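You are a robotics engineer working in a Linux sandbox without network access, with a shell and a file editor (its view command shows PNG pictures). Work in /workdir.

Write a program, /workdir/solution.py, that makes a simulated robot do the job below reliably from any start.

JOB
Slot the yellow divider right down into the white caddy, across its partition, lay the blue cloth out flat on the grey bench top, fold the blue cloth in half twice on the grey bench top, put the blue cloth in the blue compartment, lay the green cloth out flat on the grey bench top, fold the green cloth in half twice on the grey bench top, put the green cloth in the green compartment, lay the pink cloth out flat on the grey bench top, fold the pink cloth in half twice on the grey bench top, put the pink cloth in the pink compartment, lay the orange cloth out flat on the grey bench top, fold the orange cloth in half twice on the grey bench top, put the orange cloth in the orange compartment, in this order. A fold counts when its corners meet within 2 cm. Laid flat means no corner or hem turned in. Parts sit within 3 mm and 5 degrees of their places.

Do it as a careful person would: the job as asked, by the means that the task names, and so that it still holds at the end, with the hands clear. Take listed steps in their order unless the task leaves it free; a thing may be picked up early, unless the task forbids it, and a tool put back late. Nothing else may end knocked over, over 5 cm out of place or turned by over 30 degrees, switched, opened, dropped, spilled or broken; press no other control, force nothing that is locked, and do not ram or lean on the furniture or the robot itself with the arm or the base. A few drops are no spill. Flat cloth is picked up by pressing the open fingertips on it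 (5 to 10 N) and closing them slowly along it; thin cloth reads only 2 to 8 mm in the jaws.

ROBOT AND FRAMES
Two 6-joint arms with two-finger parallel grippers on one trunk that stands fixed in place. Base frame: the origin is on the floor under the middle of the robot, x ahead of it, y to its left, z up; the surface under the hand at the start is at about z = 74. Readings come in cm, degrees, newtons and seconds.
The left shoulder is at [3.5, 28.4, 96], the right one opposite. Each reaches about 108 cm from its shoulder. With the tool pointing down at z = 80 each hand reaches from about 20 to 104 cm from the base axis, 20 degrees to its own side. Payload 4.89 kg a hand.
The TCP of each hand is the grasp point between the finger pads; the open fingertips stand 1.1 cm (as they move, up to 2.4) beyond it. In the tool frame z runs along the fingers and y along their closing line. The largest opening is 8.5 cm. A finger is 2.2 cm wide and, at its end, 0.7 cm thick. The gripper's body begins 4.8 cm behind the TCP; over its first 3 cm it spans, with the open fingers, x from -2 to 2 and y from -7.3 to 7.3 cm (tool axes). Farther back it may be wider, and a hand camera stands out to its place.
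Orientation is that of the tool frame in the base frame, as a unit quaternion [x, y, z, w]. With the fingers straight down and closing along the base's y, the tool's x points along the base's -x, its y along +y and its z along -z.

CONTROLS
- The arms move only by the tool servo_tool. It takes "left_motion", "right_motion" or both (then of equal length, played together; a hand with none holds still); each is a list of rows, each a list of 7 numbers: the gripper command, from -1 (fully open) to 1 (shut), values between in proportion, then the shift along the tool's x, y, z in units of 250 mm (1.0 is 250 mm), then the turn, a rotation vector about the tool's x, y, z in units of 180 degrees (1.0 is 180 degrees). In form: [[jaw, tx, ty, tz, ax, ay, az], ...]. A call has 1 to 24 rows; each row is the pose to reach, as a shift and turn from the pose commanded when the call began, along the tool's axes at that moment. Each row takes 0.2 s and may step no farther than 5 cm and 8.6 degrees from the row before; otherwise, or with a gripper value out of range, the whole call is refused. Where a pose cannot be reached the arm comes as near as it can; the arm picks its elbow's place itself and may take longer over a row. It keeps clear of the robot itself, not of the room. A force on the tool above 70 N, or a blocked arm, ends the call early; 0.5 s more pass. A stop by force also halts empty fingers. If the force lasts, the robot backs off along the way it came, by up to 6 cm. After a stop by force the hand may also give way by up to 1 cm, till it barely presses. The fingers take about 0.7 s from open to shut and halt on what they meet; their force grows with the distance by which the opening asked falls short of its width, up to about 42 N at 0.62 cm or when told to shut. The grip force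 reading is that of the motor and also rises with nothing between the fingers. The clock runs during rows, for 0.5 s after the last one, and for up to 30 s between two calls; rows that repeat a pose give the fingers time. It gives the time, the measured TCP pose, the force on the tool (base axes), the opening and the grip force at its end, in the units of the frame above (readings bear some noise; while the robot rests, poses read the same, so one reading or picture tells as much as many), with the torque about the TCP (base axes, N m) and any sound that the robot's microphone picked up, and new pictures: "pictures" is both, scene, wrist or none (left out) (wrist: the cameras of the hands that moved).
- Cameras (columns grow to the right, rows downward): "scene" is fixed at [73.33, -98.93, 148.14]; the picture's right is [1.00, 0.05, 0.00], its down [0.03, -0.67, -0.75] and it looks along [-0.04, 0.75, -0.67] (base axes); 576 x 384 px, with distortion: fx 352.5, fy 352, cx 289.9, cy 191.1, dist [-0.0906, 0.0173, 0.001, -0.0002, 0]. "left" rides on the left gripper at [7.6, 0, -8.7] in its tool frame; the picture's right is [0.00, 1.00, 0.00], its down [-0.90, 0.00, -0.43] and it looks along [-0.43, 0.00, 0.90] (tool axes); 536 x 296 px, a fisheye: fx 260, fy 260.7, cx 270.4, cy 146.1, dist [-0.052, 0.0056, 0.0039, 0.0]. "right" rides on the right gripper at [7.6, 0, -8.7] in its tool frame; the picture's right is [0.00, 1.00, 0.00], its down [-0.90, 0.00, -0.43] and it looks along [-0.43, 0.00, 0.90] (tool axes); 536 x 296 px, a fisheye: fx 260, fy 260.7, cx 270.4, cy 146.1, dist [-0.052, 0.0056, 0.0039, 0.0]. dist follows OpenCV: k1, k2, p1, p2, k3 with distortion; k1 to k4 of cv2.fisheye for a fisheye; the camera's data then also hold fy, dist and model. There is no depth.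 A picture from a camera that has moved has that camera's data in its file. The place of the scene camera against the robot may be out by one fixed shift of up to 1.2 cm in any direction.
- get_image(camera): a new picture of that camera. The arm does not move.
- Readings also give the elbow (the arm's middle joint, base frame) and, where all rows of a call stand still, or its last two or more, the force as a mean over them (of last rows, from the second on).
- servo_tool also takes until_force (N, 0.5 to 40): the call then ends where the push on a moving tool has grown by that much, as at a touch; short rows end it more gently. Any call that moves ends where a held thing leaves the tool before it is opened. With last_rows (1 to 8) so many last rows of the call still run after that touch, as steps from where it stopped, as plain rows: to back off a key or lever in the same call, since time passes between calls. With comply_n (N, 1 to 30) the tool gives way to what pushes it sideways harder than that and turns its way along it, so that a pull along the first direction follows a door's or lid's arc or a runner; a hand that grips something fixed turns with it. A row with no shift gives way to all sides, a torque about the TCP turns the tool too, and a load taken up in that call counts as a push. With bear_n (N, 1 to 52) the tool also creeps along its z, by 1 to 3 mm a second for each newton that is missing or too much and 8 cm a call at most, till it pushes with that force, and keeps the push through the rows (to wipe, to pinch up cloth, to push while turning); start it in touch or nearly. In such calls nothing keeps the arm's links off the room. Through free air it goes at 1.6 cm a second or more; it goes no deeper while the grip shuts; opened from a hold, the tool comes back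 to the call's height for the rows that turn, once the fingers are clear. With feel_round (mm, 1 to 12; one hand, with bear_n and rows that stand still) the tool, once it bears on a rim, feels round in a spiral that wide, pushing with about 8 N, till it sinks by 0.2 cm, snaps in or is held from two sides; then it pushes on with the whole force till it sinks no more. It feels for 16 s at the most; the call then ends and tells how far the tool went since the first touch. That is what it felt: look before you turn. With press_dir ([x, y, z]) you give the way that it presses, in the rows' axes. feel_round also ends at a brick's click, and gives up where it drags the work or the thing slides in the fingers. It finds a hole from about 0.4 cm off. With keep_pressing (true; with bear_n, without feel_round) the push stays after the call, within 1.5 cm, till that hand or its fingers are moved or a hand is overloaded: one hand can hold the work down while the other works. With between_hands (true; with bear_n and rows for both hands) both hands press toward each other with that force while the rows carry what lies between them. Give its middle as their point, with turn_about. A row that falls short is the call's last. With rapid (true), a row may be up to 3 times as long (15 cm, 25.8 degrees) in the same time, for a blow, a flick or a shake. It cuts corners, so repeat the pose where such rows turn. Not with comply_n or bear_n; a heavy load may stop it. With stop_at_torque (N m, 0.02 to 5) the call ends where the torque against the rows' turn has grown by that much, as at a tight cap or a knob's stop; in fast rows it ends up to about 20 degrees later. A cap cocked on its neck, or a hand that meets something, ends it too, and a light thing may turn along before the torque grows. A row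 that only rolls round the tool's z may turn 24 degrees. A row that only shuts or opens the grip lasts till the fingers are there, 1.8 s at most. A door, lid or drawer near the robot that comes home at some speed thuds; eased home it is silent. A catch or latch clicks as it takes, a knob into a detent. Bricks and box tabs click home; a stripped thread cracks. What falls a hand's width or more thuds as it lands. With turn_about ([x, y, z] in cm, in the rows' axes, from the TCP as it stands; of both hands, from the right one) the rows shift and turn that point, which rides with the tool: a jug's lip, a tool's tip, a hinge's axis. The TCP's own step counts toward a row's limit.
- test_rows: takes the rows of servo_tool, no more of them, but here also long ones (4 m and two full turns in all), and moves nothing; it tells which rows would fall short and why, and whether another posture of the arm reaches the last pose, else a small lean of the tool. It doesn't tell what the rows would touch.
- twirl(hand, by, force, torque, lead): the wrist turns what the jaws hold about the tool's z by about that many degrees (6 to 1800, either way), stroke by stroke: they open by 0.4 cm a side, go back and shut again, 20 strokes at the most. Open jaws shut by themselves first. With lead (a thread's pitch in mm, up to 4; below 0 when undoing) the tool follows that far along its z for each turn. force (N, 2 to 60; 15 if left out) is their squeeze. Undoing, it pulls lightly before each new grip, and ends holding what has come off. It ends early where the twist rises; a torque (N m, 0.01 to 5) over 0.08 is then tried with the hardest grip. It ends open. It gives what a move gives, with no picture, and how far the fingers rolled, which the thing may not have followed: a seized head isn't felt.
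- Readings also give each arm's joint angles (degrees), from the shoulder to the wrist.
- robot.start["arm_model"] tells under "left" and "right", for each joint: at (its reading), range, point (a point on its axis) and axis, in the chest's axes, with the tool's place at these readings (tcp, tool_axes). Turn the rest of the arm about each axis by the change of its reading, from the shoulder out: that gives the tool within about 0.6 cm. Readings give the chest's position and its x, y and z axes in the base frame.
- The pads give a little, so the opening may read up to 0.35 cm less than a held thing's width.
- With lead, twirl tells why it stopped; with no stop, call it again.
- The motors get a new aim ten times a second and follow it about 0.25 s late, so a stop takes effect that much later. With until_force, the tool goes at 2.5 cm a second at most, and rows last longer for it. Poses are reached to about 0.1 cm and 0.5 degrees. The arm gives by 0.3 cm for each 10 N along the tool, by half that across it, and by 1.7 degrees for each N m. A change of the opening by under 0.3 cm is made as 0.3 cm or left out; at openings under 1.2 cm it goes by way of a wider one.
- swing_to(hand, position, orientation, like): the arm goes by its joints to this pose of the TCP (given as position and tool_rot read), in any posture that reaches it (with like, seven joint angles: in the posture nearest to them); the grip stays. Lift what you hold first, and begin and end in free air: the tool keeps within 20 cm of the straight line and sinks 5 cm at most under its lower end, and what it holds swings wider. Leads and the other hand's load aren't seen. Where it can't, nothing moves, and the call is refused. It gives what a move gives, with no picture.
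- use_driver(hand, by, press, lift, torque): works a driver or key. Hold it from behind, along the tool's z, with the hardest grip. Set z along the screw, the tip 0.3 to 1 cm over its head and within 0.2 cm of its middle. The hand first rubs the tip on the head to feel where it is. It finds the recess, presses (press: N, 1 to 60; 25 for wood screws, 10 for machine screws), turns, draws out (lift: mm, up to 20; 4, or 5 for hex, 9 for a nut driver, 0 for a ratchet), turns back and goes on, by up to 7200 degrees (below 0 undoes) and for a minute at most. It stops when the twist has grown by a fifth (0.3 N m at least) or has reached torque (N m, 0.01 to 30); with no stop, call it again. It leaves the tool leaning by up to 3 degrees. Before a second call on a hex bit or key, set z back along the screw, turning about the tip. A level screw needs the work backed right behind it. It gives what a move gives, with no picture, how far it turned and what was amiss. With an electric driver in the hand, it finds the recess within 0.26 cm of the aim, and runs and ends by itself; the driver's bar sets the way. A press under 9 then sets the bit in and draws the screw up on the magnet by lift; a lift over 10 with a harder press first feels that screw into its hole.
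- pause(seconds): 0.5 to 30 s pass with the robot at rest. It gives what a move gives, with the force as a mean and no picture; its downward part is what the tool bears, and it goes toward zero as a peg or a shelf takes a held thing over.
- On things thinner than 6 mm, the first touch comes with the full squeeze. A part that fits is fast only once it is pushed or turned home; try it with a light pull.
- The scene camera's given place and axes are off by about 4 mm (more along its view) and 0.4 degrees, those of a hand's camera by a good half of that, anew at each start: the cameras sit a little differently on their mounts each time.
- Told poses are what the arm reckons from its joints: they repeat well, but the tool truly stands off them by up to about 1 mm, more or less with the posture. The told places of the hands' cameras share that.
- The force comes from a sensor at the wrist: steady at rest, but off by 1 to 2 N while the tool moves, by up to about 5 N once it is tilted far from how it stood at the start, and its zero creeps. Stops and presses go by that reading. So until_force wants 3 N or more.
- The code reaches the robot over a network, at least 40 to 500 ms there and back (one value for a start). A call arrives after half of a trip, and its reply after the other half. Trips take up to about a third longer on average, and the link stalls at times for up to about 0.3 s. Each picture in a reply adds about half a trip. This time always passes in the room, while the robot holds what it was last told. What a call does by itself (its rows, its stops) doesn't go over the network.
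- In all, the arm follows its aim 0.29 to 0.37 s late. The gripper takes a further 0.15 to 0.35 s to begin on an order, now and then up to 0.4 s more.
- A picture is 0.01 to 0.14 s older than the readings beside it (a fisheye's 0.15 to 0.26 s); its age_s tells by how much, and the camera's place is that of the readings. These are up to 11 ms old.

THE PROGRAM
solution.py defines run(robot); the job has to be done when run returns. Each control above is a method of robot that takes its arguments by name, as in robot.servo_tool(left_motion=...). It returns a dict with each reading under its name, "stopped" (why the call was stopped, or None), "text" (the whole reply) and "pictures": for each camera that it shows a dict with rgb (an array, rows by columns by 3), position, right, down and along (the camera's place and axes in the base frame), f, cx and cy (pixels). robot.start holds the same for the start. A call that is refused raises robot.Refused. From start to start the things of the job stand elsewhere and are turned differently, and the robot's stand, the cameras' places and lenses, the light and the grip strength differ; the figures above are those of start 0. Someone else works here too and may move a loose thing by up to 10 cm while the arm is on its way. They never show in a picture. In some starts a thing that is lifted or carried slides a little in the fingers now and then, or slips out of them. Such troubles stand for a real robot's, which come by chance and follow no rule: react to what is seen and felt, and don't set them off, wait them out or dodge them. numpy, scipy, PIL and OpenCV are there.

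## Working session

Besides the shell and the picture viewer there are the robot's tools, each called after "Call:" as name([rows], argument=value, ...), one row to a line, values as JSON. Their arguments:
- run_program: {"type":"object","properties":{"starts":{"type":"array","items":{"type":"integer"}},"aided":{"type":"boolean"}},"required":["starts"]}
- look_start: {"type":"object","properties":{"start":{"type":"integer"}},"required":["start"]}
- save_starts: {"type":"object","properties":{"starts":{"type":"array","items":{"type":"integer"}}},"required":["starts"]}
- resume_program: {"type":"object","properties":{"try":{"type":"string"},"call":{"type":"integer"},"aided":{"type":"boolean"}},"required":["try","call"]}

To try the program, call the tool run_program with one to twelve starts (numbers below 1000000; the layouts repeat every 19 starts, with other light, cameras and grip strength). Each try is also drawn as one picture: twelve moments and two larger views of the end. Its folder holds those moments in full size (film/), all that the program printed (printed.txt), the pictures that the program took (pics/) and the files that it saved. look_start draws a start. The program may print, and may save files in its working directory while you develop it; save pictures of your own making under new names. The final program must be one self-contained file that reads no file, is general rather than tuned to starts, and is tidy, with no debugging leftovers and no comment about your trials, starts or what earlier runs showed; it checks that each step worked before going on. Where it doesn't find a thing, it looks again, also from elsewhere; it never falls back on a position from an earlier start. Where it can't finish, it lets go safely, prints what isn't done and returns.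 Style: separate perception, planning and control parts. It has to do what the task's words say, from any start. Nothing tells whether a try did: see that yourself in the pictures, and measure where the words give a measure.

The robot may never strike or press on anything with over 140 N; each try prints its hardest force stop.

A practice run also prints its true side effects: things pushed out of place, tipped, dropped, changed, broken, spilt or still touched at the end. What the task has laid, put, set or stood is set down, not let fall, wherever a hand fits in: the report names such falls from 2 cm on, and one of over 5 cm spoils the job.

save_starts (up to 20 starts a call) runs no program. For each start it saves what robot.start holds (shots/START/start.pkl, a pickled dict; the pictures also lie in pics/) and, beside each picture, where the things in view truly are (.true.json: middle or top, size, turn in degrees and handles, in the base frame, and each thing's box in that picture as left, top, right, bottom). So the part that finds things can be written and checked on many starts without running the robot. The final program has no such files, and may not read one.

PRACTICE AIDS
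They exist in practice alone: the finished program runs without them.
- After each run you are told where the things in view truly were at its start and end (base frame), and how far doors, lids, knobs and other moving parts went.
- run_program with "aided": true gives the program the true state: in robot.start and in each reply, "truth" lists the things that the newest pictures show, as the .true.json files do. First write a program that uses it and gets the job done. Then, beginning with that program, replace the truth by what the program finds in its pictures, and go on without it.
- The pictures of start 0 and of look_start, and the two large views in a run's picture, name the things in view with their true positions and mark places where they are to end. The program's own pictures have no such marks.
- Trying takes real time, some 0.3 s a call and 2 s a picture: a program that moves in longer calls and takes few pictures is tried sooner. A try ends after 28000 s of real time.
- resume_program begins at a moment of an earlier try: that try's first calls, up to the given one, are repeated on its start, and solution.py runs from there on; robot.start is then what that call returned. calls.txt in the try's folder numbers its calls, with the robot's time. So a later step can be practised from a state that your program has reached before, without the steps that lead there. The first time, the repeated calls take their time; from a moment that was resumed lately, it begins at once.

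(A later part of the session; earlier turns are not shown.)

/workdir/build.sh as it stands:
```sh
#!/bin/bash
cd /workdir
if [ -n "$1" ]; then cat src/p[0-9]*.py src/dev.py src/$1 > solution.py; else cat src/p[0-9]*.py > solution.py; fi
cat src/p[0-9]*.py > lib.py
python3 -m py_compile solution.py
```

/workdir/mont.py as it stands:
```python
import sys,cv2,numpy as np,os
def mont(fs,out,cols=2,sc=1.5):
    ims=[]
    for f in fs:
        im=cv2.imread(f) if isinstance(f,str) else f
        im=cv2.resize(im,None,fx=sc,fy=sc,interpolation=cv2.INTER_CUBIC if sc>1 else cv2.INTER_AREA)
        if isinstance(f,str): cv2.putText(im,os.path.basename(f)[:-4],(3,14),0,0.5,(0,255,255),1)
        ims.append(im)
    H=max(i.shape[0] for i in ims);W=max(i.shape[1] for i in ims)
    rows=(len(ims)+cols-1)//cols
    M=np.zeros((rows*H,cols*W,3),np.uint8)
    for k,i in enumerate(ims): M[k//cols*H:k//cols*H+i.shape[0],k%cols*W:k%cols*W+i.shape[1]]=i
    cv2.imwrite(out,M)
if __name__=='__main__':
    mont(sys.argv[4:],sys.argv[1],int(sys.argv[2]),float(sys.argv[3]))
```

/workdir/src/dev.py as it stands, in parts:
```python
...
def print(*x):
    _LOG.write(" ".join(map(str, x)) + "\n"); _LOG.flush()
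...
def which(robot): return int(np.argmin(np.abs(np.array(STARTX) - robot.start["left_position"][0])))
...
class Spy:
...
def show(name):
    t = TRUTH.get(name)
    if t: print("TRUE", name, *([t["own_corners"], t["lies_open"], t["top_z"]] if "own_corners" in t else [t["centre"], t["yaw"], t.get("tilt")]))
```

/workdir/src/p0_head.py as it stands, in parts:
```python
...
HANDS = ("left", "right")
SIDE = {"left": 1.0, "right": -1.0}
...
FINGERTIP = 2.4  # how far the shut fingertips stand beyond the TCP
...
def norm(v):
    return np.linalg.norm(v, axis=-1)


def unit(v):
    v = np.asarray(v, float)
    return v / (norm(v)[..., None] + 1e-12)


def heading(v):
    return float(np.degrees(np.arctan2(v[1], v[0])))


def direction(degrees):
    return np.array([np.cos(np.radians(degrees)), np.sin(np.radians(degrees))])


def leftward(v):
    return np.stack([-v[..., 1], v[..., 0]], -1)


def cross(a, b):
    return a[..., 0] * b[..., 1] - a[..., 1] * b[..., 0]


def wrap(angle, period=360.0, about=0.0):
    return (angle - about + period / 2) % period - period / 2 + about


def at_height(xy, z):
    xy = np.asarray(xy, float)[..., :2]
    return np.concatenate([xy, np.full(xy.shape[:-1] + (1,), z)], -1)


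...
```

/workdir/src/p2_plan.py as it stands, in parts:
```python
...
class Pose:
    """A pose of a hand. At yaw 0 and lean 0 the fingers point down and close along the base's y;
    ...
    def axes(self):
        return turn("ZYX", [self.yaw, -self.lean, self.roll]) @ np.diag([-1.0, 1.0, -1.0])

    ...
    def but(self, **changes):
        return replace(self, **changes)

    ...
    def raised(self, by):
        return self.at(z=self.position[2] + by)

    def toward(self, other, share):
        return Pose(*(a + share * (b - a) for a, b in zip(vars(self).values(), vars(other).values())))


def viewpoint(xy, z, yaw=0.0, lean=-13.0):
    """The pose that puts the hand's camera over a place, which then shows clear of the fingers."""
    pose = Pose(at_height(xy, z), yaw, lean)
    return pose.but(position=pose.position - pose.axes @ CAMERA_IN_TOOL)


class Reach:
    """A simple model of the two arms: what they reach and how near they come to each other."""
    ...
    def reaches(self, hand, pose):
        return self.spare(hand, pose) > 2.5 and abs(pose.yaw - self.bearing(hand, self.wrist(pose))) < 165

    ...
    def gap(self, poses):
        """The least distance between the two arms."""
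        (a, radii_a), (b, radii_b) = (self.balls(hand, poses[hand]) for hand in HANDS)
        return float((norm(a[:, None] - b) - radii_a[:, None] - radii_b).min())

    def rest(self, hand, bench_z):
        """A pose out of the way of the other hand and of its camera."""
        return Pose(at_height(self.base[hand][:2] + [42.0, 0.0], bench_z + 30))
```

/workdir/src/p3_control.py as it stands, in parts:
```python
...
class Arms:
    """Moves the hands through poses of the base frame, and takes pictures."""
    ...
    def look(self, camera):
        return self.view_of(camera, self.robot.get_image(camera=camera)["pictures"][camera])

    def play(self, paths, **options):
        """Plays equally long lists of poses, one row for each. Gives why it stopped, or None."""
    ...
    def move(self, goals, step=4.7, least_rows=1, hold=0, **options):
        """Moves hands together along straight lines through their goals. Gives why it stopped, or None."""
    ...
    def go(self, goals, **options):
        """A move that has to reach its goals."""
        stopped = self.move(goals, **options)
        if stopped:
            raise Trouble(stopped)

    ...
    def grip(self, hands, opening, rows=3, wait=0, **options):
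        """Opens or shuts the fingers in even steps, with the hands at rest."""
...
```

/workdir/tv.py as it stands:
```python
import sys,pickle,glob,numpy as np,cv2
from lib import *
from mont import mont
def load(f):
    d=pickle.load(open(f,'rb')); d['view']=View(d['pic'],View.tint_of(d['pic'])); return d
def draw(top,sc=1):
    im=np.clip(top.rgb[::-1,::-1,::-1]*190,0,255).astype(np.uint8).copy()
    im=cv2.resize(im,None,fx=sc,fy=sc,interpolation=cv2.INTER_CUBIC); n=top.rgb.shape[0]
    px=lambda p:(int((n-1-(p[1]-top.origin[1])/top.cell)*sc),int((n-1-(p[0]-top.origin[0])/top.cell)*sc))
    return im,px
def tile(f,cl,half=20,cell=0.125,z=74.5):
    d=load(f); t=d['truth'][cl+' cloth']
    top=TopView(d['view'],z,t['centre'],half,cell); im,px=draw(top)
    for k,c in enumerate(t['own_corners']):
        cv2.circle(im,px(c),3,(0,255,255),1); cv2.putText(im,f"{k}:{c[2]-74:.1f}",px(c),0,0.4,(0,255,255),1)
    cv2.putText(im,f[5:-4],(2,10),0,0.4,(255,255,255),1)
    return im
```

View /workdir/v/a.png

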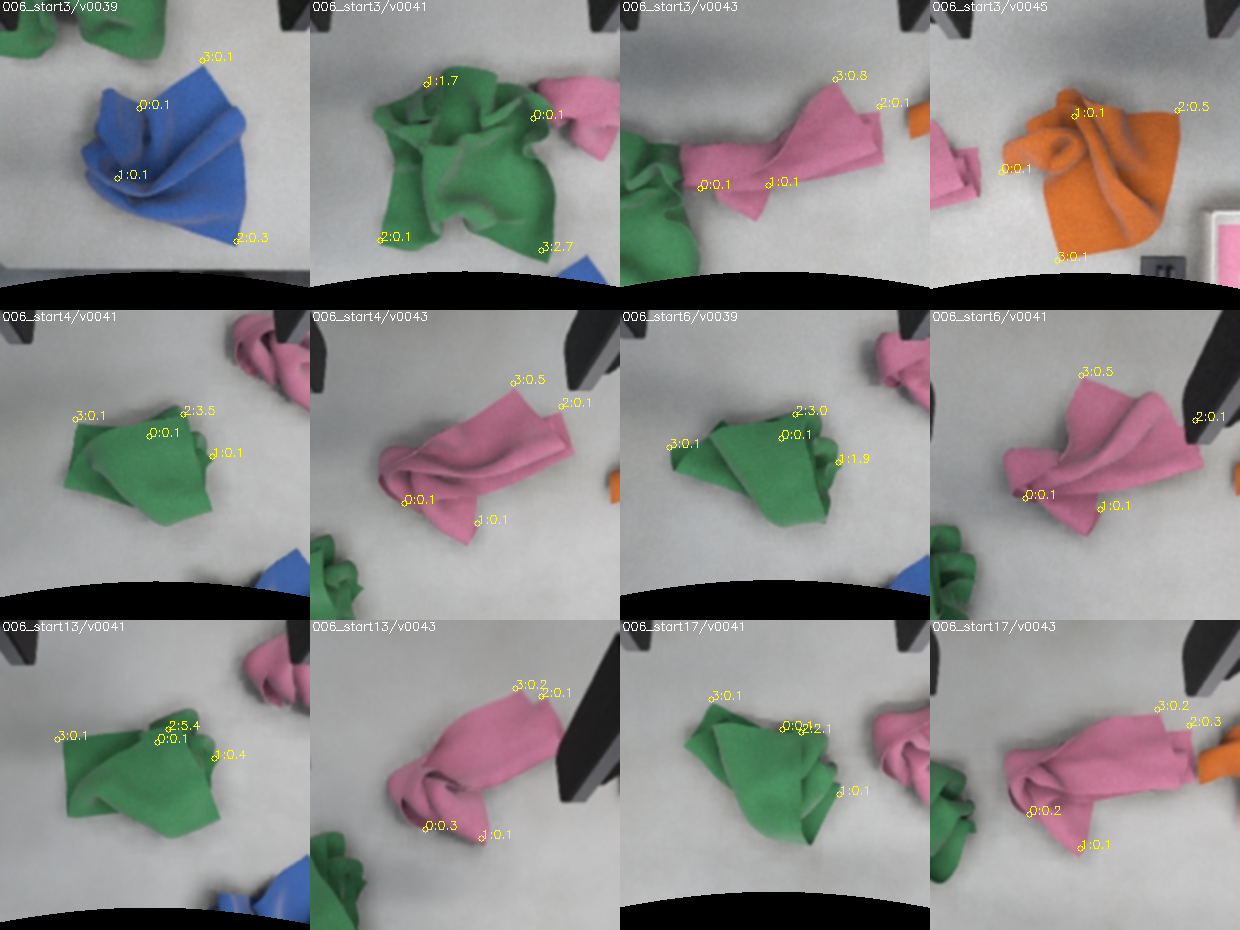

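```bash
cd /workdir && cat > src/e6.py <<'EOF'

Z = 74.0
def touching(xy, z, yaw, opening, lean=0.0, roll=0.0):
    pose = Pose(at_height(xy, z), yaw, lean, opening, roll)
    lift = 1.1 * abs(pose.axes[2, 0]) + 0.7 * abs(pose.axes[2, 1])
    return pose.but(position=pose.position - FINGERTIP * pose.axes[:, 2] + [0, 0, lift])

def corners(name): return np.array(TRUTH[name]["own_corners"])[:, :2]

def pinch(arms, poses, press=7, pics="wrist"):
    arms.go({h: [p.raised(9), p.raised(0.7)] for h, p in poses.items()})
    arms.grip(list(poses), 0.0, rows=6, wait=4, bear_n=press)

def survey(arms, reach, xy, name, hh=40):
    arms.go({h: arms.pose(h).raised(6) for h in HANDS})
    arms.go({"left": viewpoint(xy, Z + hh), "right": reach.rest("right", Z)}, hold=1); arms.look("left"); show(name)

def report(name):
    c = corners(name); print("DIST", [round(float(norm(c[i] - c[j])), 1) for i, j in ((0, 1), (1, 2), (2, 3), (3, 0), (0, 2), (1, 3))])

def lay_blue(arms, reach, W, lean, force):
    name = "blue cloth"; c = corners(name)
    spec = {"right": (c[2], -5, 72), "left": (c[3], -135, 135)}
    poses = {h: touching(p + 2.1 * direction(a) + 2.1 * direction(b), Z, a, 3.0, lean) for h, (p, a, b) in spec.items()}
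    print("GAP", reach.gap(poses))
    pinch(arms, poses)
    arms.go({h: arms.pose(h).raised(8) for h in HANDS}, step=3, pictures="both")
    def both(x, hh, span, op=0.0): return {h: touching((x, W[1] + SIDE[h] * span / 2), Z + hh, -90 * SIDE[h], op) for h in HANDS}
    d = -1.0 if cross(direction(-5), direction(72)) < 0 else 1.0
    x0 = W[0] - d * 13
    arms.go(both(x0 - 4 * d, 25.5, 18), step=3.5, pictures="both"); show(name)
    span = 21.3
    if force:
        st = arms.move(both(x0 - 4 * d, 25.5, 25), step=0.2, until_force=3, pictures="both"); show(name)
        span = norm(arms.pose("left").xy - arms.pose("right").xy); print("SPAN", span, st); span -= 1.0
    path = [both(x0 + s * d, hh, span) for s, hh in ((-4, 25), (3, 20), (21.6, 2.5), (22.4, 0.1))]
    arms.go({h: [p[h] for p in path] for h in HANDS}, step=2.5, pictures="both"); show(name)
    paths = {}
    for h in HANDS:
        now = arms.pose(h); goal = now.at(now.xy + [2.0 * d, 0]).but(opening=5.0)
        paths[h] = [now.toward(goal, s) for s in [0, 0] + list(np.arange(1, 7) / 6) + [1]]
    arms.play(paths, bear_n=4)
    survey(arms, reach, W, name); report(name)

def drape(arms, pts, yaws, lean, d, w, roll, length=13.0, top=14.0, rel=0.6):
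    """pinch at pts, lift, lay toward d"""
    hands = list(pts)
    pinch(arms, {h: touching(pts[h], Z + 0.2, yaws[h], w, lean) for h in hands})
    def at(s, hh, r=0.0, op=0.0):
        return {h: touching(pts[h] + s * d, Z + hh, yaws[h], op, lean, -r * np.sign(d @ leftward(direction(yaws[h])))) for h in hands}
    free = length - w / 2
    arms.go(at(0, top), step=2.0, pictures="both"); show("blue cloth")
    t = -length / 2
    path = [at(t - 3, free + 2), at(t + 2, free - 2), at(t + free, 2.5, roll), at(t + free + 0.7, rel + roll / 60, roll)]
    arms.go({h: [p[h] for p in path] for h in hands}, step=2.0, pictures="both"); show("blue cloth")
    arms.grip(hands, 2.0, rows=2)
    arms.go(at(t + free + 2.7, 3.5, roll, 2.0), step=1.5)

def run(robot):
    robot = Spy(robot); arms = Arms(robot); reach = Reach(robot.start); s = which(robot); name = "blue cloth"
    lean, force, w, roll, two = {0: (10, 1, 3, 0, 1), 1: (15, 0, 3, 35, 0), 2: (10, 0, 4, 35, 1), 4: (6, 1, 4, 0, 0), 5: (15, 0, 3, 35, 1), 10: (10, 0, 5, 35, 0)}[s]
    W = np.array(TRUTH["grey bench top"]["top"][:2]) + [-11.5, 15.5]
    arms.go({"left": viewpoint(TRUTH[name]["centre"][:2], Z + 30), "right": reach.rest("right", Z)}); arms.look("left"); arms.look("left"); arms.look("left")
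    lay_blue(arms, reach, W, lean, force)
    c = corners(name)
    a, b = (c[3] + c[0]) / 2, (c[2] + c[1]) / 2; u = unit(b - a)
    drape(arms, {"left": a + 2 * u, "right": b - 2 * u}, {"left": heading(u), "right": heading(-u)}, 0, leftward(u), w, roll)
    survey(arms, reach, W, name); report(name)
    c = corners(name); a, b = (c[3] + c[0]) / 2, (c[2] + c[1]) / 2; u = unit(b - a); f = leftward(u); m = (a + b) / 2
    if two:
        pts, yaws, ln = {"left": m + 10.7 * f, "right": m + 2 * f}, {"left": wrap(heading(-f), about=-100), "right": heading(f)}, 20
        two = reach.reaches("left", touching(pts["left"], Z, yaws["left"], 3, ln))
        if not two: print("cannot two", yaws)
    if not two:
        pts, yaws, ln = {"right": m + (6.3 if s in (1, 4, 10) else 4.5) * f}, {"right": heading(f)}, 0
    drape(arms, pts, yaws, ln, u, w + 1, roll, rel=1.0)
    survey(arms, reach, W, name, 30); report(name)
EOF
./build.sh e6.py
```

```text
(no output)
```

Call:
run_program(starts=[0,1,2,4,5,10], aided=true)

```text
start 0: the program ran to its end; ended at 122 s after 32 calls; force stops 0; side effects: none; picture: runs/007_start0/film.png
truly, at the start (base frame, cm): yellow divider middle [64.0, -21.0, 77.2], turned -90.0 degrees; blue cloth middle [54.8, 20.2, 75.8], its own corners [[59.8, 21.9, 74.1], [52.1, 24.3, 74.1], [45.1, 11.2, 74.3], [65.0, 14.9, 74.1]], 36% lying open; grey bench top top [70.0, -12.7, 74.0], turned -90.0 degrees; blue compartment top [55.6, -33.6, 74.4], turned -90.0 degrees; green cloth middle [74.4, 30.7, 75.7], its own corners [[78.0, 31.1, 74.1], [74.8, 24.8, 74.1], [80.7, 28.3, 77.3], [77.4, 41.4, 74.1]], 24% lying open; green compartment top [55.6, -50.4, 74.4], turned -90.0 degrees; pink cloth middle [86.8, 13.5, 75.4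], its own corners [[82.6, 21.9, 74.1], [83.2, 12.2, 74.1], [92.4, 2.2, 74.1], [97.4, 11.3, 74.5]], 29% lying open; pink compartment top [72.4, -33.6, 74.4], turned -90.0 degrees; orange cloth middle [86.2, -12.5, 75.5], its own corners [[84.2, -3.5, 74.1], [90.4, -11.4, 74.1], [91.0, -22.7, 74.5], [74.4, -9.6, 74.1]], 38% lying open; orange compartment top [72.4, -50.4, 74.4], turned -90.0 degrees; white cloth caddy middle [64.0, -42.0, 76.0], turned -90.0 degrees; divider stand middle [64.0, -21.0, 75.1], turned -90.0 degrees
truly, at the end (base frame, cm): yellow divider middle [64.0, -21.0, 77.2], turned -90.0 degrees; blue cloth middle [62.4, 4.5, 74.9], its own corners [[54.8, 10.9, 74.1], [53.1, 6.4, 74.1], [69.4, 5.3, 74.2], [64.6, 14.3, 74.1]], 34% lying open; grey bench top top [70.0, -12.7, 74.0], turned -90.0 degrees; blue compartment top [55.6, -33.6, 74.4], turned -90.0 degrees; green cloth middle [74.4, 30.7, 75.7], its own corners [[78.0, 31.1, 74.1], [74.8, 24.8, 74.1], [80.7, 28.3, 77.3], [77.4, 41.4, 74.1]], 24% lying open; green compartment top [55.6, -50.4, 74.4], turned -90.0 degrees; pink cloth middle [86.8, 13.5, 75.4], its own corners [[82.6, 21.9, 74.1], [83.2, 12.2, 74.1], [92.4, 2.2, 74.1], [97.4, 11.3, 74.5]], 29% lying open; pink compartment top [72.4, -33.6, 74.4], turned -90.0 degrees; orange cloth middle [86.2, -12.5, 75.5], its own corners [[84.2, -3.5, 74.1], [90.4, -11.4, 74.1], [91.0, -22.7, 74.5], [74.4, -9.6, 74.1]], 38% lying open; orange compartment top [72.4, -50.4, 74.4], turned -90.0 degrees; divider stand middle [64.0, -21.0, 75.1], turned -90.0 degrees; white cloth caddy middle [64.0, -42.0, 76.0], turned -90.0 degrees

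start 1: the program crashed; ended at 66 s after 23 calls; force stops 0; side effects: none; picture: runs/007_start1/film.png
truly, at the start (base frame, cm): yellow divider middle [64.0, -16.0, 77.2], turned -90.0 degrees; blue cloth middle [54.7, 25.2, 75.8], its own corners [[59.8, 26.9, 74.1], [52.1, 29.4, 74.1], [45.1, 16.2, 74.3], [65.0, 19.9, 74.1]], 36% lying open; grey bench top top [70.0, -7.7, 74.0], turned -90.0 degrees; blue compartment top [55.6, -28.6, 74.4], turned -90.0 degrees; green cloth middle [74.1, 36.4, 75.7], its own corners [[77.2, 35.9, 74.1], [71.4, 27.7, 76.2], [79.7, 33.1, 78.0], [76.8, 47.7, 74.1]], 25% lying open; green compartment top [55.6, -45.4, 74.4], turned -90.0 degrees; pink cloth middle [90.0, 17.8, 75.4], its own corners [[85.2, 23.8, 74.1], [84.4, 16.1, 74.1], [97.6, 8.2, 74.1], [98.3, 11.3, 74.2]], 26% lying open; pink compartment top [72.4, -28.6, 74.4], turned -90.0 degrees; orange cloth middle [86.2, -7.5, 75.5], its own corners [[84.2, 1.6, 74.1], [90.4, -6.4, 74.1], [91.0, -17.7, 74.5], [74.4, -4.6, 74.1]], 38% lying open; orange compartment top [72.4, -45.4, 74.4], turned -90.0 degrees; white cloth caddy middle [64.0, -37.0, 76.0], turned -90.0 degrees; divider stand middle [64.0, -16.0, 75.1], turned -90.0 degrees
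truly, at the end (base frame, cm): yellow divider middle [64.0, -16.0, 77.2], turned -90.0 degrees; blue cloth middle [58.8, 8.5, 74.3], its own corners [[53.2, 21.6, 74.5], [53.4, -3.5, 76.2], [52.5, -4.2, 74.1], [53.7, 21.5, 74.1]], 50% lying open; grey bench top top [70.0, -7.7, 74.0], turned -90.0 degrees; blue compartment top [55.6, -28.6, 74.4], turned -90.0 degrees; green cloth middle [74.1, 36.4, 75.7], its own corners [[77.2, 35.9, 74.1], [71.4, 27.7, 76.2], [79.7, 33.1, 78.0], [76.8, 47.7, 74.1]], 25% lying open; green compartment top [55.6, -45.4, 74.4], turned -90.0 degrees; pink cloth middle [90.0, 17.8, 75.4], its own corners [[85.2, 23.8, 74.1], [84.4, 16.1, 74.1], [97.6, 8.2, 74.1], [98.3, 11.3, 74.2]], 26% lying open; pink compartment top [72.4, -28.6, 74.4], turned -90.0 degrees; orange cloth middle [86.2, -7.5, 75.5], its own corners [[84.2, 1.6, 74.1], [90.4, -6.4, 74.1], [91.0, -17.7, 74.5], [74.4, -4.6, 74.1]], 38% lying open; orange compartment top [72.4, -45.4, 74.4], turned -90.0 degrees; divider stand middle [64.0, -16.0, 75.1], turned -90.0 degrees; white cloth caddy middle [64.0, -37.0, 76.0], turned -90.0 degrees
Traceback (most recent call last):
  File "solution.py", line 664, in run
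    drape(arms, pts, yaws, ln, u, w + 1, roll, rel=1.0)
    ~~~~~^^^^^^^^^^^^^^^^^^^^^^^^^^^^^^^^^^^^^^^^^^^^^^
  File "solution.py", line 636, in drape
    pinch(arms, {h: touching(pts[h], Z + 0.2, yaws[h], w, lean) for h in hands})
    ~~~~~^^^^^^^^^^^^^^^^^^^^^^^^^^^^^^^^^^^^^^^^^^^^^^^^^^^^^^^^^^^^^^^^^^^^^^^
  File "solution.py", line 599, in pinch
    arms.go({h: [p.raised(9), p.raised(0.7)] for h, p in poses.items()})
    ~~~~~~~^^^^^^^^^^^^^^^^^^^^^^^^^^^^^^^^^^^^^^^^^^^^^^^^^^^^^^^^^^^^^
  File "solution.py", line 535, in go
    raise Trouble(stopped)
<run_path>.Trouble: a hand fell short of its goal

start 2: the program ran to its end; ended at 95 s after 33 calls; force stops 0; side effects: none; picture: runs/007_start2/film.png
truly, at the start (base frame, cm): yellow divider middle [59.0, -21.0, 77.2], turned -90.0 degrees; blue cloth middle [49.7, 20.2, 75.8], its own corners [[54.8, 21.9, 74.1], [47.1, 24.4, 74.1], [40.1, 11.2, 74.3], [60.0, 14.9, 74.1]], 36% lying open; grey bench top top [65.0, -12.7, 74.0], turned -90.0 degrees; blue compartment top [50.6, -33.6, 74.4], turned -90.0 degrees; green cloth middle [69.5, 30.8, 75.8], its own corners [[71.8, 30.5, 74.1], [69.8, 24.2, 74.3], [74.8, 31.1, 78.0], [73.5, 40.8, 74.1]], 22% lying open; green compartment top [50.6, -50.4, 74.4], turned -90.0 degrees; pink cloth middle [82.7, 11.2, 75.4], its own corners [[78.9, 18.1, 74.1], [79.5, 10.3, 74.1], [89.2, -0.2, 74.1], [80.2, 9.2, 75.0]], 22% lying open; pink compartment top [67.4, -33.6, 74.4], turned -90.0 degrees; orange cloth middle [81.2, -12.5, 75.5], its own corners [[79.2, -3.4, 74.1], [85.4, -11.4, 74.1], [86.0, -22.7, 74.5], [69.4, -9.6, 74.1]], 38% lying open; orange compartment top [67.4, -50.4, 74.4], turned -90.0 degrees; white cloth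 caddy middle [59.0, -42.0, 76.0], turned -90.0 degrees; divider stand middle [59.0, -21.0, 75.1], turned -90.0 degrees
truly, at the end (base frame, cm): yellow divider middle [59.0, -21.0, 77.2], turned -90.0 degrees; blue cloth middle [53.1, 2.7, 74.7], its own corners [[48.0, 8.9, 75.4], [47.9, 6.7, 74.1], [47.6, 9.5, 74.4], [48.2, 10.4, 76.0]], 26% lying open; grey bench top top [65.0, -12.7, 74.0], turned -90.0 degrees; blue compartment top [50.6, -33.6, 74.4], turned -90.0 degrees; green cloth middle [69.5, 30.8, 75.8], its own corners [[71.8, 30.5, 74.1], [69.8, 24.2, 74.3], [74.8, 31.1, 78.0], [73.5, 40.8, 74.1]], 22% lying open; green compartment top [50.6, -50.4, 74.4], turned -90.0 degrees; pink cloth middle [82.7, 11.2, 75.4], its own corners [[78.9, 18.1, 74.1], [79.5, 10.3, 74.1], [89.2, -0.2, 74.1], [80.2, 9.2, 75.0]], 22% lying open; pink compartment top [67.4, -33.6, 74.4], turned -90.0 degrees; orange cloth middle [81.2, -12.5, 75.5], its own corners [[79.2, -3.4, 74.1], [85.4, -11.4, 74.1], [86.0, -22.7, 74.5], [69.4, -9.6, 74.1]], 38% lying open; orange compartment top [67.4, -50.4, 74.4], turned -90.0 degrees; divider stand middle [59.0, -21.0, 75.1], turned -90.0 degrees; white cloth caddy middle [59.0, -42.0, 76.0], turned -90.0 degrees

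start 4: the program crashed; ended at 72 s after 24 calls; force stops 0; side effects: none; picture: runs/007_start4/film.png
truly, at the start (base frame, cm): yellow divider middle [54.0, -21.0, 77.2], turned -90.0 degrees; blue cloth middle [44.8, 20.2, 75.8], its own corners [[49.8, 21.9, 74.1], [42.1, 24.3, 74.1], [35.1, 11.2, 74.3], [55.0, 14.9, 74.1]], 36% lying open; grey bench top top [60.0, -12.7, 74.0], turned -90.0 degrees; blue compartment top [45.6, -33.6, 74.4], turned -90.0 degrees; green cloth middle [64.0, 30.6, 75.8], its own corners [[67.1, 31.2, 74.1], [64.9, 24.2, 74.1], [69.5, 27.4, 77.5], [69.0, 39.3, 74.1]], 23% lying open; green compartment top [45.6, -50.4, 74.4], turned -90.0 degrees; pink cloth middle [78.2, 12.8, 75.4], its own corners [[73.9, 19.4, 74.1], [71.7, 11.4, 74.1], [84.6, 2.1, 74.1], [87.1, 7.4, 74.5]], 29% lying open; pink compartment top [62.4, -33.6, 74.4], turned -90.0 degrees; orange cloth middle [76.2, -12.5, 75.5], its own corners [[74.2, -3.5, 74.1], [80.4, -11.4, 74.1], [81.0, -22.7, 74.5], [64.4, -9.6, 74.1]], 38% lying open; orange compartment top [62.4, -50.4, 74.4], turned -90.0 degrees; divider stand middle [54.0, -21.0, 75.1], turned -90.0 degrees; white cloth caddy middle [54.0, -42.0, 76.0], turned -90.0 degrees
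truly, at the end (base frame, cm): yellow divider middle [54.0, -21.0, 77.2], turned -90.0 degrees; blue cloth middle [49.3, 3.8, 74.3], its own corners [[43.0, 17.2, 74.1], [43.0, -7.9, 75.5], [45.5, -10.0, 74.1], [45.6, 15.4, 74.6]], 53% lying open; grey bench top top [60.0, -12.7, 74.0], turned -90.0 degrees; blue compartment top [45.6, -33.6, 74.4], turned -90.0 degrees; green cloth middle [64.0, 30.6, 75.8], its own corners [[67.1, 31.2, 74.1], [64.9, 24.2, 74.1], [69.5, 27.4, 77.5], [69.0, 39.3, 74.1]], 23% lying open; green compartment top [45.6, -50.4, 74.4], turned -90.0 degrees; pink cloth middle [78.2, 12.8, 75.4], its own corners [[73.9, 19.4, 74.1], [71.7, 11.4, 74.1], [84.6, 2.1, 74.1], [87.1, 7.4, 74.5]], 29% lying open; pink compartment top [62.4, -33.6, 74.4], turned -90.0 degrees; orange cloth middle [76.2, -12.5, 75.5], its own corners [[74.2, -3.5, 74.1], [80.4, -11.4, 74.1], [81.0, -22.7, 74.5], [64.4, -9.6, 74.1]], 38% lying open; orange compartment top [62.4, -50.4, 74.4], turned -90.0 degrees; divider stand middle [54.0, -21.0, 75.1], turned -90.0 degrees; white cloth caddy middle [54.0, -42.0, 76.0], turned -90.0 degrees
Traceback (most recent call last):
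  File "solution.py", line 664, in run
    drape(arms, pts, yaws, ln, u, w + 1, roll, rel=1.0)
    ~~~~~^^^^^^^^^^^^^^^^^^^^^^^^^^^^^^^^^^^^^^^^^^^^^^
  File "solution.py", line 636, in drape
    pinch(arms, {h: touching(pts[h], Z + 0.2, yaws[h], w, lean) for h in hands})
    ~~~~~^^^^^^^^^^^^^^^^^^^^^^^^^^^^^^^^^^^^^^^^^^^^^^^^^^^^^^^^^^^^^^^^^^^^^^^
  File "solution.py", line 599, in pinch
    arms.go({h: [p.raised(9), p.raised(0.7)] for h, p in poses.items()})
    ~~~~~~~^^^^^^^^^^^^^^^^^^^^^^^^^^^^^^^^^^^^^^^^^^^^^^^^^^^^^^^^^^^^^
  File "solution.py", line 535, in go
    raise Trouble(stopped)
<run_path>.Trouble: a hand fell short of its goal

start 5: the program ran to its end; ended at 98 s after 32 calls; force stops 0; side effects: none; picture: runs/007_start5/film.png
truly, at the start (base frame, cm): yellow divider middle [59.0, -21.0, 77.2], turned -90.0 degrees; blue cloth middle [49.8, 20.2, 75.8], its own corners [[54.8, 21.9, 74.1], [47.1, 24.3, 74.1], [40.1, 11.2, 74.3], [60.0, 14.9, 74.1]], 36% lying open; grey bench top top [65.0, -12.7, 74.0], turned -90.0 degrees; blue compartment top [50.6, -33.6, 74.4], turned -90.0 degrees; green cloth middle [68.7, 31.3, 75.6], its own corners [[72.4, 31.1, 74.1], [70.9, 25.6, 75.1], [74.0, 28.1, 77.6], [72.6, 41.5, 74.1]], 23% lying open; green compartment top [50.6, -50.4, 74.4], turned -90.0 degrees; pink cloth middle [82.3, 12.7, 75.6], its own corners [[77.6, 19.2, 74.1], [76.0, 10.8, 74.1], [89.5, 2.1, 74.1], [92.6, 12.0, 74.4]], 28% lying open; pink compartment top [67.4, -33.6, 74.4], turned -90.0 degrees; orange cloth middle [81.2, -12.5, 75.5], its own corners [[79.2, -3.5, 74.1], [85.4, -11.4, 74.1], [86.0, -22.7, 74.5], [69.4, -9.6, 74.1]], 38% lying open; orange compartment top [67.4, -50.4,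 74.4], turned -90.0 degrees; divider stand middle [59.0, -21.0, 75.1], turned -90.0 degrees; white cloth caddy middle [59.0, -42.0, 76.0], turned -90.0 degrees
truly, at the end (base frame, cm): yellow divider middle [59.0, -21.0, 77.2], turned -90.0 degrees; blue cloth middle [55.7, 3.2, 74.7], its own corners [[48.6, 9.3, 74.5], [47.7, 7.1, 74.1], [52.2, 8.7, 74.1], [51.2, 9.1, 74.5]], 28% lying open; grey bench top top [65.0, -12.7, 74.0], turned -90.0 degrees; blue compartment top [50.6, -33.6, 74.4], turned -90.0 degrees; green cloth middle [68.7, 31.3, 75.6], its own corners [[72.4, 31.1, 74.1], [70.9, 25.6, 75.1], [74.0, 28.1, 77.6], [72.6, 41.5, 74.1]], 23% lying open; green compartment top [50.6, -50.4, 74.4], turned -90.0 degrees; pink cloth middle [82.3, 12.7, 75.6], its own corners [[77.6, 19.2, 74.1], [76.0, 10.8, 74.1], [89.5, 2.1, 74.1], [92.6, 12.0, 74.4]], 28% lying open; pink compartment top [67.4, -33.6, 74.4], turned -90.0 degrees; orange cloth middle [81.2, -12.5, 75.5], its own corners [[79.2, -3.5, 74.1], [85.4, -11.4, 74.1], [86.0, -22.7, 74.5], [69.4, -9.6, 74.1]], 38% lying open; orange compartment top [67.4, -50.4, 74.4], turned -90.0 degrees; divider stand middle [59.0, -21.0, 75.1], turned -90.0 degrees; white cloth caddy middle [59.0, -42.0, 76.0], turned -90.0 degrees

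start 10: the program crashed; ended at 65 s after 23 calls; force stops 0; side effects: none; picture: runs/007_start10/film.png
truly, at the start (base frame, cm): yellow divider middle [64.0, -21.0, 77.2], turned -90.0 degrees; blue cloth middle [54.8, 20.2, 75.8], its own corners [[59.8, 21.9, 74.1], [52.1, 24.3, 74.1], [45.1, 11.2, 74.3], [65.0, 14.9, 74.1]], 36% lying open; grey bench top top [70.0, -12.7, 74.0], turned -90.0 degrees; blue compartment top [55.6, -33.6, 74.4], turned -90.0 degrees; green cloth middle [80.4, 28.5, 75.5], its own corners [[83.7, 26.8, 74.1], [77.7, 21.7, 74.1], [86.9, 29.8, 74.4], [88.0, 37.0, 74.1]], 26% lying open; green compartment top [55.6, -50.4, 74.4], turned -90.0 degrees; pink cloth middle [84.5, 9.3, 75.8], its own corners [[80.9, 16.1, 74.1], [80.7, 7.9, 74.1], [92.4, -1.5, 74.1], [79.7, 10.7, 77.8]], 26% lying open; pink compartment top [72.4, -33.6, 74.4], turned -90.0 degrees; orange cloth middle [86.2, -12.5, 75.5], its own corners [[84.2, -3.5, 74.1], [90.4, -11.4, 74.1], [91.0, -22.7, 74.5], [74.4, -9.6, 74.1]], 38% lying open; orange compartment top [72.4, -50.4, 74.4], turned -90.0 degrees; white cloth caddy middle [64.0, -42.0, 76.0], turned -90.0 degrees; divider stand middle [64.0, -21.0, 75.1], turned -90.0 degrees
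truly, at the end (base frame, cm): yellow divider middle [64.0, -21.0, 77.2], turned -90.0 degrees; blue cloth middle [60.7, 4.2, 74.3], its own corners [[55.4, 17.9, 74.1], [54.9, -7.4, 75.7], [55.4, -9.3, 74.5], [54.2, 15.6, 74.1]], 50% lying open; grey bench top top [70.0, -12.7, 74.0], turned -90.0 degrees; blue compartment top [55.6, -33.6, 74.4], turned -90.0 degrees; green cloth middle [80.4, 28.5, 75.5], its own corners [[83.7, 26.8, 74.1], [77.7, 21.7, 74.1], [86.9, 29.8, 74.4], [88.0, 37.0, 74.1]], 26% lying open; green compartment top [55.6, -50.4, 74.4], turned -90.0 degrees; pink cloth middle [84.5, 9.3, 75.8], its own corners [[80.9, 16.1, 74.1], [80.7, 7.9, 74.1], [92.4, -1.5, 74.1], [79.7, 10.7, 77.8]], 26% lying open; pink compartment top [72.4, -33.6, 74.4], turned -90.0 degrees; orange cloth middle [86.2, -12.5, 75.5], its own corners [[84.2, -3.5, 74.1], [90.4, -11.4, 74.1], [91.0, -22.7, 74.5], [74.4, -9.6, 74.1]], 38% lying open; orange compartment top [72.4, -50.4, 74.4], turned -90.0 degrees; divider stand middle [64.0, -21.0, 75.1], turned -90.0 degrees; white cloth caddy middle [64.0, -42.0, 76.0], turned -90.0 degrees
Traceback (most recent call last):
  File "solution.py", line 664, in run
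    drape(arms, pts, yaws, ln, u, w + 1, roll, rel=1.0)
    ~~~~~^^^^^^^^^^^^^^^^^^^^^^^^^^^^^^^^^^^^^^^^^^^^^^
  File "solution.py", line 636, in drape
    pinch(arms, {h: touching(pts[h], Z + 0.2, yaws[h], w, lean) for h in hands})
    ~~~~~^^^^^^^^^^^^^^^^^^^^^^^^^^^^^^^^^^^^^^^^^^^^^^^^^^^^^^^^^^^^^^^^^^^^^^^
  File "solution.py", line 599, in pinch
    arms.go({h: [p.raised(9), p.raised(0.7)] for h, p in poses.items()})
    ~~~~~~~^^^^^^^^^^^^^^^^^^^^^^^^^^^^^^^^^^^^^^^^^^^^^^^^^^^^^^^^^^^^^
  File "solution.py", line 535, in go
    raise Trouble(stopped)
<run_path>.Trouble: a hand fell short of its goal
```

```bash
cd /workdir; cut -c1-260 runs/007_start0/log.txt | head -30; for s in 1 2 4 5 10; do echo == $s; grep -E "DIST|SPAN|GAP|cannot" runs/007_start$s/log.txt; grep TRUE runs/007_start$s/log.txt | awk '{print $(NF-1), $NF}' | tr '\n' ';'; done; ls runs/007_start2/pics | tr '\n' ' '
```

```text
  #1 1s t=1.5  | l [60.26, 20.21, 93.84] F[-0.1, -0.3, 0.4] w8.52 g0.0 | r [47.93, -42.05, 104.03] F[-0.2, -0.6, 0.2] w8.52 g0.1
  #2 look left
  #3 look left
  #4 look left
GAP 3.806141946834284
  #5 8s t=8.0 lay_blue>pinch | l [62.27, 15.22, 77.17] F[0.1, -0.7, -0.2] w3.0 g0.1 | r [47.42, 12.98, 76.95] F[-0.1, 1.0, 0.4] w3.0 g0.1
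  #6 41s t=22.2 lay_blue>pinch>grip | l [62.21, 15.17, 76.7] F[-0.2, 0.28, 6.88] w0.2 g41.8 | r [47.58, 12.98, 76.65] F[-0.23, 0.69, 6.84] w0.36 g7.1
  #7 49s t=24.5 lay_blue | l [62.18, 15.1, 84.37] F[0.1, -0.2, -0.5] w0.2 g42.0 | r [47.58, 12.91, 84.3] F[-0.4, 0.6, 0.0] w0.2 g41.6
  #8 61s t=28.5 lay_blue | l [41.57, 11.76, 101.93] F[0.2, -0.3, -0.2] w0.2 g41.1 | r [41.5, -6.21, 101.87] F[-0.1, 0.2, -0.2] w0.2 g42.0
TRUE blue cloth [[44.1, 15.6, 77.8], [38.8, -7.3, 78.5], [41.6, -8.7, 100.2], [42.7, 14.0, 98.8]] 0.16 100.7
  #9 70s t=31.8 lay_blue | l [41.48, 13.13, 101.95] F[0.3, -2.9, -0.3] w0.2 g41.8 | r [41.55, -7.53, 101.96] F[-0.3, 2.2, -0.1] w0.2 g41.9 >> ["stopped in row 9 (right hand): the force on the tool changed by as much as was asked; the commanded pose now lies on
TRUE blue cloth [[42.2, 15.8, 77.6], [38.9, -7.8, 78.6], [41.6, -9.8, 99.9], [42.6, 15.3, 98.6]] 0.07 100.8
SPAN 20.660118586300516 stopped in row 9 (right hand): the force on the tool changed by as much as was asked; the commanded pose now lies on the row's line, as far along as the tool got
  #10 84s t=37.0 lay_blue | l [68.1, 12.63, 76.92] F[-1.4, -0.5, 5.9] w0.2 g42.1 | r [68.02, -6.99, 76.75] F[-1.2, 0.6, 3.6] w0.2 g41.8
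TRUE blue cloth [[46.2, 16.2, 74.1], [47.2, -9.1, 75.6], [68.1, -9.4, 74.8], [69.8, 13.6, 74.4]] 0.88 75.7
  #11 93s t=40.4 lay_blue | l [70.04, 12.61, 76.31] F[-0.5, -0.4, 0.3] w4.96 g0.1 | r [70.0, -6.97, 76.57] F[-0.3, 0.6, 0.4] w4.96 g0.0
  #12 96s t=41.9 lay_blue>survey | l [70.01, 12.6, 82.25] F[-0.2, -0.9, -0.3] w4.96 g0.0 | r [69.99, -7.05, 82.54] F[0.1, 0.5, -0.6] w4.96 g0.0
  #13 100s t=45.3 lay_blue>survey | l [63.96, 2.72, 103.85] F[0.1, -0.7, 0.1] w8.52 g0.1 | r [48.15, -42.04, 104.0] F[-0.4, 0.8, 0.3] w8.52 g0.1
  #14 lay_blue>survey>look left
TRUE blue cloth [[46.3, 16.2, 74.1], [47.2, -9.1, 75.6], [70.7, -9.6, 74.6], [70.6, 13.2, 74.2]] 0.92 76.0
DIST [25.3, 23.5, 22.8, 24.5, 35.5, 32.3]
  #15 105s t=49.5 drape>pinch | l [58.48, 12.67, 77.32] F[-0.2, -0.8, 0.3] w3.0 g0.2 | r [58.98, -7.29, 77.45] F[-0.5, 0.4, -0.2] w3.04 g0.2
  #16 141s t=64.1 drape>pinch>grip | l [58.53, 12.7, 76.53] F[-0.64, -0.25, 6.7] w0.16 g41.8 | r [59.04, -7.28, 76.52] F[-0.35, -0.08, 6.67] w0.2 g41.8
  #17 149s t=66.5 drape | l [58.41, 12.68, 90.14] F[-0.7, -0.3, -0.6] w0.16 g41.9 | r [58.84, -7.33, 90.05] F[-0.8, 0.1, -0.1] w0.2 g41.2
TRUE blue cloth [[59.6, 16.9, 78.3], [56.5, -8.2, 77.3], [60.1, -10.2, 76.8], [59.9, 14.6, 75.3]] 0.14 88.9
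  #18 161s t=71.5 drape | l [64.2, 12.8, 77.05] F[-0.1, -1.9, 1.0] w0.16 g42.2 | r [64.54, -7.26, 77.07] F[0.2, 0.8, 1.3] w0.2 g41.6
TRUE blue cloth [[54.9, 17.2, 74.1], [54.1, -7.9, 76.0], [54.4, -10.5, 74.4], [52.8, 14.7, 74.1]] 0.48 76.0
  #19 177s t=78.9 drape>grip | l [64.18, 12.8, 77.05] F[-0.24, -0.99, 0.24] w2.04 g0.1 | r [64.55, -7.27, 76.95] F[-0.22, 0.16, 0.4] w2.0 g0.1
  #20 180s t=80.6 drape | l [66.19, 12.9, 79.92] F[-0.3, -0.6, -0.6] w2.04 g0.1 | r [66.62, -7.17, 80.0] F[0.1, -0.4, -0.4] w2.0 g0.0
  #21 181s t=82.0 survey | l [66.24, 12.9, 85.88] F[-0.4, -0.8, -0.5] w2.04 g0.1 | r [66.61, -7.17, 85.99] F[-0.6, -0.3, 0.0] w2.0 g0.0
== 1
GAP 7.212989958925054
DIST [25.1, 22.1, 25.2, 25.3, 34.8, 34.2]
DIST [25.1, 1.1, 25.7, 0.5, 25.8, 25.0]
0.15 100.6;0.88 75.7;0.95 75.7;0.13 88.8;0.5 76.5;0.5 76.2;== 2
GAP 3.8984401478695645
DIST [25.4, 21.0, 24.8, 23.6, 33.6, 33.6]
DIST [25.2, 2.8, 25.1, 1.6, 25.6, 24.9]
DIST [2.2, 2.8, 1.1, 1.5, 0.7, 3.7]
0.15 100.6;0.86 75.5;0.88 76.0;0.09 88.9;0.52 76.6;0.53 75.7;0.08 89.4;0.25 77.5;0.26 77.1;== 4
GAP 0.9299175393363068
SPAN 20.87005989449958 stopped in row 10 (left hand): the force on the tool changed by as much as was asked; the commanded pose now lies on the row's line, as far along as the tool got
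DIST [25.3, 23.9, 22.1, 24.5, 35.9, 31.6]
DIST [25.1, 3.3, 25.4, 3.2, 27.3, 23.4]
0.16 100.6;0.09 100.6;0.86 76.1;0.89 76.2;0.12 89.0;0.51 75.8;0.53 75.5;== 5
GAP 7.681332834092772
DIST [24.8, 23.9, 23.4, 24.6, 35.8, 32.5]
DIST [24.8, 3.2, 25.5, 1.6, 27.2, 23.2]
DIST [2.4, 4.8, 1.1, 2.6, 3.6, 4.0]
0.19 100.8;0.89 76.1;0.93 76.1;0.13 89.2;0.48 76.8;0.52 75.7;0.09 89.4;0.25 77.5;0.28 76.5;== 10
GAP 3.805237930152183
DIST [25.4, 24.8, 24.5, 23.9, 36.3, 33.4]
DIST [25.3, 2.0, 24.9, 2.6, 27.2, 23.0]
0.16 100.8;0.86 75.6;0.95 75.3;0.11 89.3;0.45 77.3;0.5 76.0;000_left.json 000_left.png 000_right.json 000_right.png 000_scene.json 000_scene.png 002_left.json 002_left.png 003_left.json 003_left.png 004_left.json 004_left.png 009_left.json 009_left.png 009_right.json 009_right.png 009_scene.json 009_scene.png 010_left.json 010_left.png 010_right.json 010_right.png 010_scene.json 010_scene.png 011_left.json 011_left.png 011_right.json 011_right.png 011_scene.json 011_scene.png 016_left.json 016_left.png 020_left.json 020_left.png 020_right.json 020_right.png 020_scene.json 020_scene.png 021_left.json 021_left.png 021_right.json 021_right.png 021_scene.json 021_scene.png 027_left.json 027_left.png 033_left.json 033_left.png 033_right.json 033_right.png 033_scene.json 033_scene.png 034_left.json 034_left.png 034_right.json 034_right.png 034_scene.json 034_scene.png 042_left.json 042_left.png 
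```

```bash
cd /workdir && python3 -c "
from tv import *
T=[]
for k in (3,4,5):
  for s in (0,1,2,4,5,10):
    fs=sorted(glob.glob(f'runs/007_start{s}/v*.pkl'))
    if k<len(fs): T.append(tile(fs[k],'blue',half=16,cell=0.11,z=74.2))
mont(T,'v/a.png',6,0.85)
"
```

```text
(no output)
```

View /workdir/v/a.png

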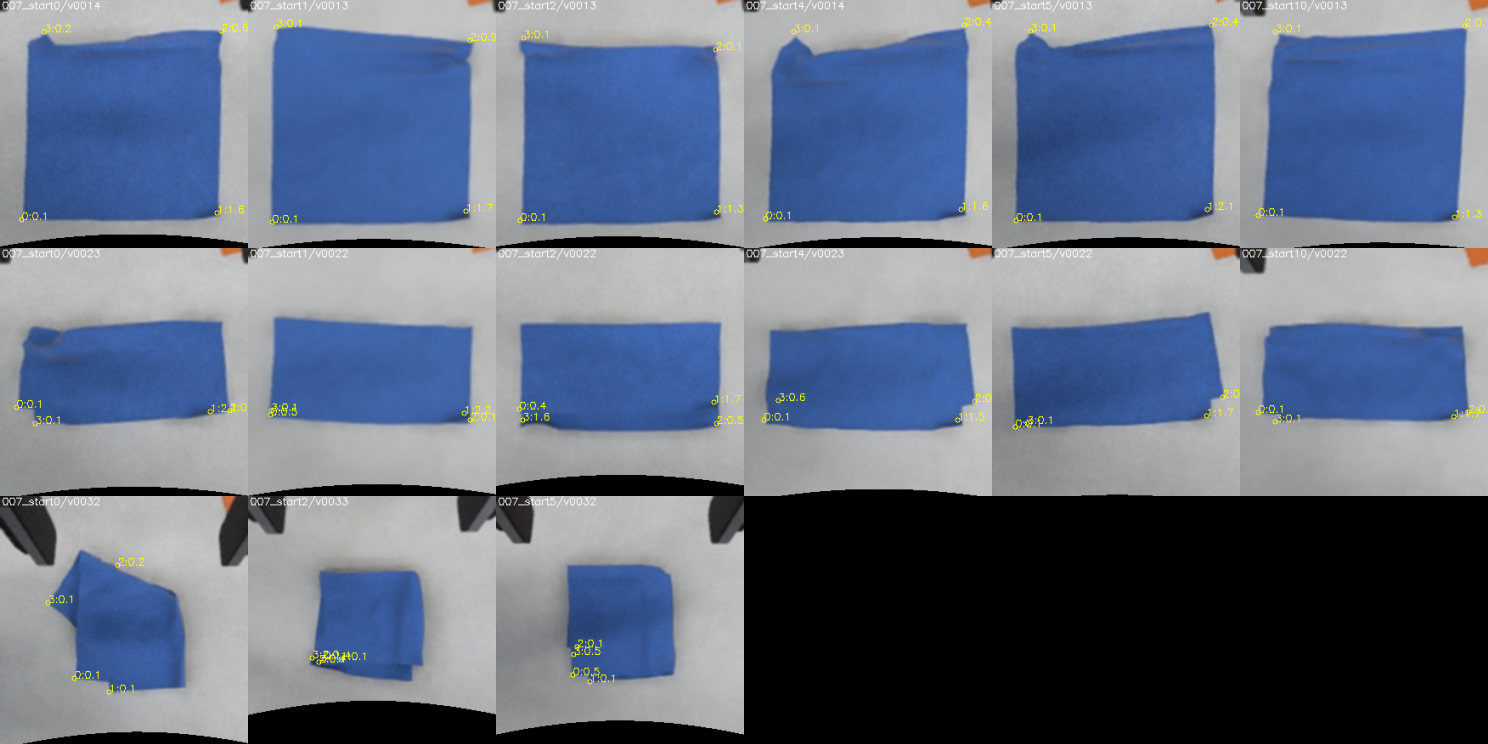

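```bash
cd /workdir && for s in 1 2 4 5 10; do grep -E "grip" runs/007_start$s/log.txt | cut -c1-170 | head -3; grep -B1 -m1 "grip" runs/007_start$s/log.txt | head -1 | cut -c1-30; done; python3 mont.py v/a.png 3 0.95 runs/007_start2/pics/009_{left,right,scene}.png runs/007_start2/pics/010_{left,right,scene}.png runs/007_start2/pics/011_{left,right,scene}.png runs/007_start2/pics/020_{left,right,scene}.png
```

```text
  #6 32s t=15.3 lay_blue>pinch>grip | l [62.43, 20.18, 76.8] F[0.18, -0.31, 6.87] w0.17 g38.5 | r [47.48, 18.02, 76.75] F[0.58, 0.34, 7.11] w0.2 g39.2
  #15 103s t=48.5 drape>pinch>grip | l [59.09, 18.64, 76.62] F[-0.77, 0.01, 6.64] w0.32 g3.6 | r [58.93, -2.63, 76.55] F[0.2, 0.78, 6.69] w0.17 g39.0
  #18 145s t=56.9 drape>grip | l [66.0, 18.51, 77.54] F[-0.81, -0.73, -1.16] w2.0 g0.1 | r [65.8, -2.57, 77.5] F[0.53, 0.24, 1.25] w2.03 g0.1
  #5 10s t=6.4 lay_blue>pinch 
  #6 42s t=20.2 lay_blue>pinch>grip | l [57.19, 15.02, 76.72] F[0.35, 0.87, 6.65] w0.55 g2.6 | r [42.53, 13.06, 76.72] F[0.36, -0.49, 6.89] w0.47 g4.5
  #15 110s t=45.3 drape>pinch>grip | l [52.93, 13.64, 76.6] F[-0.03, -0.08, 5.71] w0.23 g26.7 | r [52.83, -7.44, 76.57] F[0.2, -0.2, 5.73] w0.23 g26.7
  #18 142s t=53.6 drape>grip | l [59.46, 13.55, 77.51] F[0.03, 1.0, 0.05] w2.03 g0.0 | r [59.32, -7.55, 77.59] F[-0.78, -0.39, -1.4] w1.99 g0.0
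  #5 9s t=6.5 lay_blue>pinch |
  #6 25s t=16.2 lay_blue>pinch>grip | l [52.21, 15.08, 76.61] F[-1.79, -0.12, 6.59] w0.36 g3.6 | r [37.62, 12.97, 76.63] F[0.37, 0.11, 6.74] w0.24 g30.8
  #16 110s t=52.2 drape>pinch>grip | l [48.84, 13.08, 76.55] F[0.62, -0.08, 5.68] w0.2 g30.6 | r [49.83, -6.64, 76.56] F[1.69, -0.78, 6.27] w0.68 g6.8
  #19 136s t=62.1 drape>grip | l [54.02, 13.21, 77.0] F[-0.28, 0.2, 0.79] w2.0 g0.1 | r [54.9, -6.47, 76.98] F[0.89, -0.11, 0.58] w2.0 g0.0
  #5 8s t=7.9 lay_blue>pinch |
  #6 18s t=13.0 lay_blue>pinch>grip | l [57.35, 15.1, 76.67] F[0.11, -0.3, 6.32] w0.21 g25.9 | r [42.29, 13.02, 76.75] F[0.18, 0.68, 6.38] w0.24 g25.2
  #15 75s t=41.0 drape>pinch>grip | l [53.73, 13.57, 76.54] F[-0.58, -0.5, 6.04] w0.21 g25.4 | r [54.55, -6.58, 76.53] F[-0.09, 0.36, 6.08] w0.21 g26.1
  #18 105s t=51.3 drape>grip | l [60.57, 13.87, 77.58] F[1.02, -2.29, -1.21] w1.99 g0.1 | r [61.53, -6.19, 77.61] F[-2.09, 0.91, 2.04] w1.99 g0.0
  #5 8s t=8.0 lay_blue>pinch |
  #6 26s t=16.2 lay_blue>pinch>grip | l [62.34, 15.1, 76.72] F[-1.04, 0.6, 6.58] w0.15 g44.0 | r [47.5, 12.99, 76.57] F[0.62, 0.11, 6.73] w0.35 g6.6
  #15 89s t=41.8 drape>pinch>grip | l [59.68, 14.79, 76.59] F[0.41, -0.5, 5.76] w0.25 g40.9 | r [59.85, -6.17, 76.47] F[0.42, 1.0, 5.64] w0.25 g44.3
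  #18 126s t=55.0 drape>grip | l [65.79, 14.88, 77.6] F[-0.25, -1.27, -1.02] w2.05 g0.1 | r [65.97, -6.04, 77.56] F[0.77, -0.06, -0.17] w2.05 g0.0
  #5 7s t=6.9 lay_blue>pinch |
```

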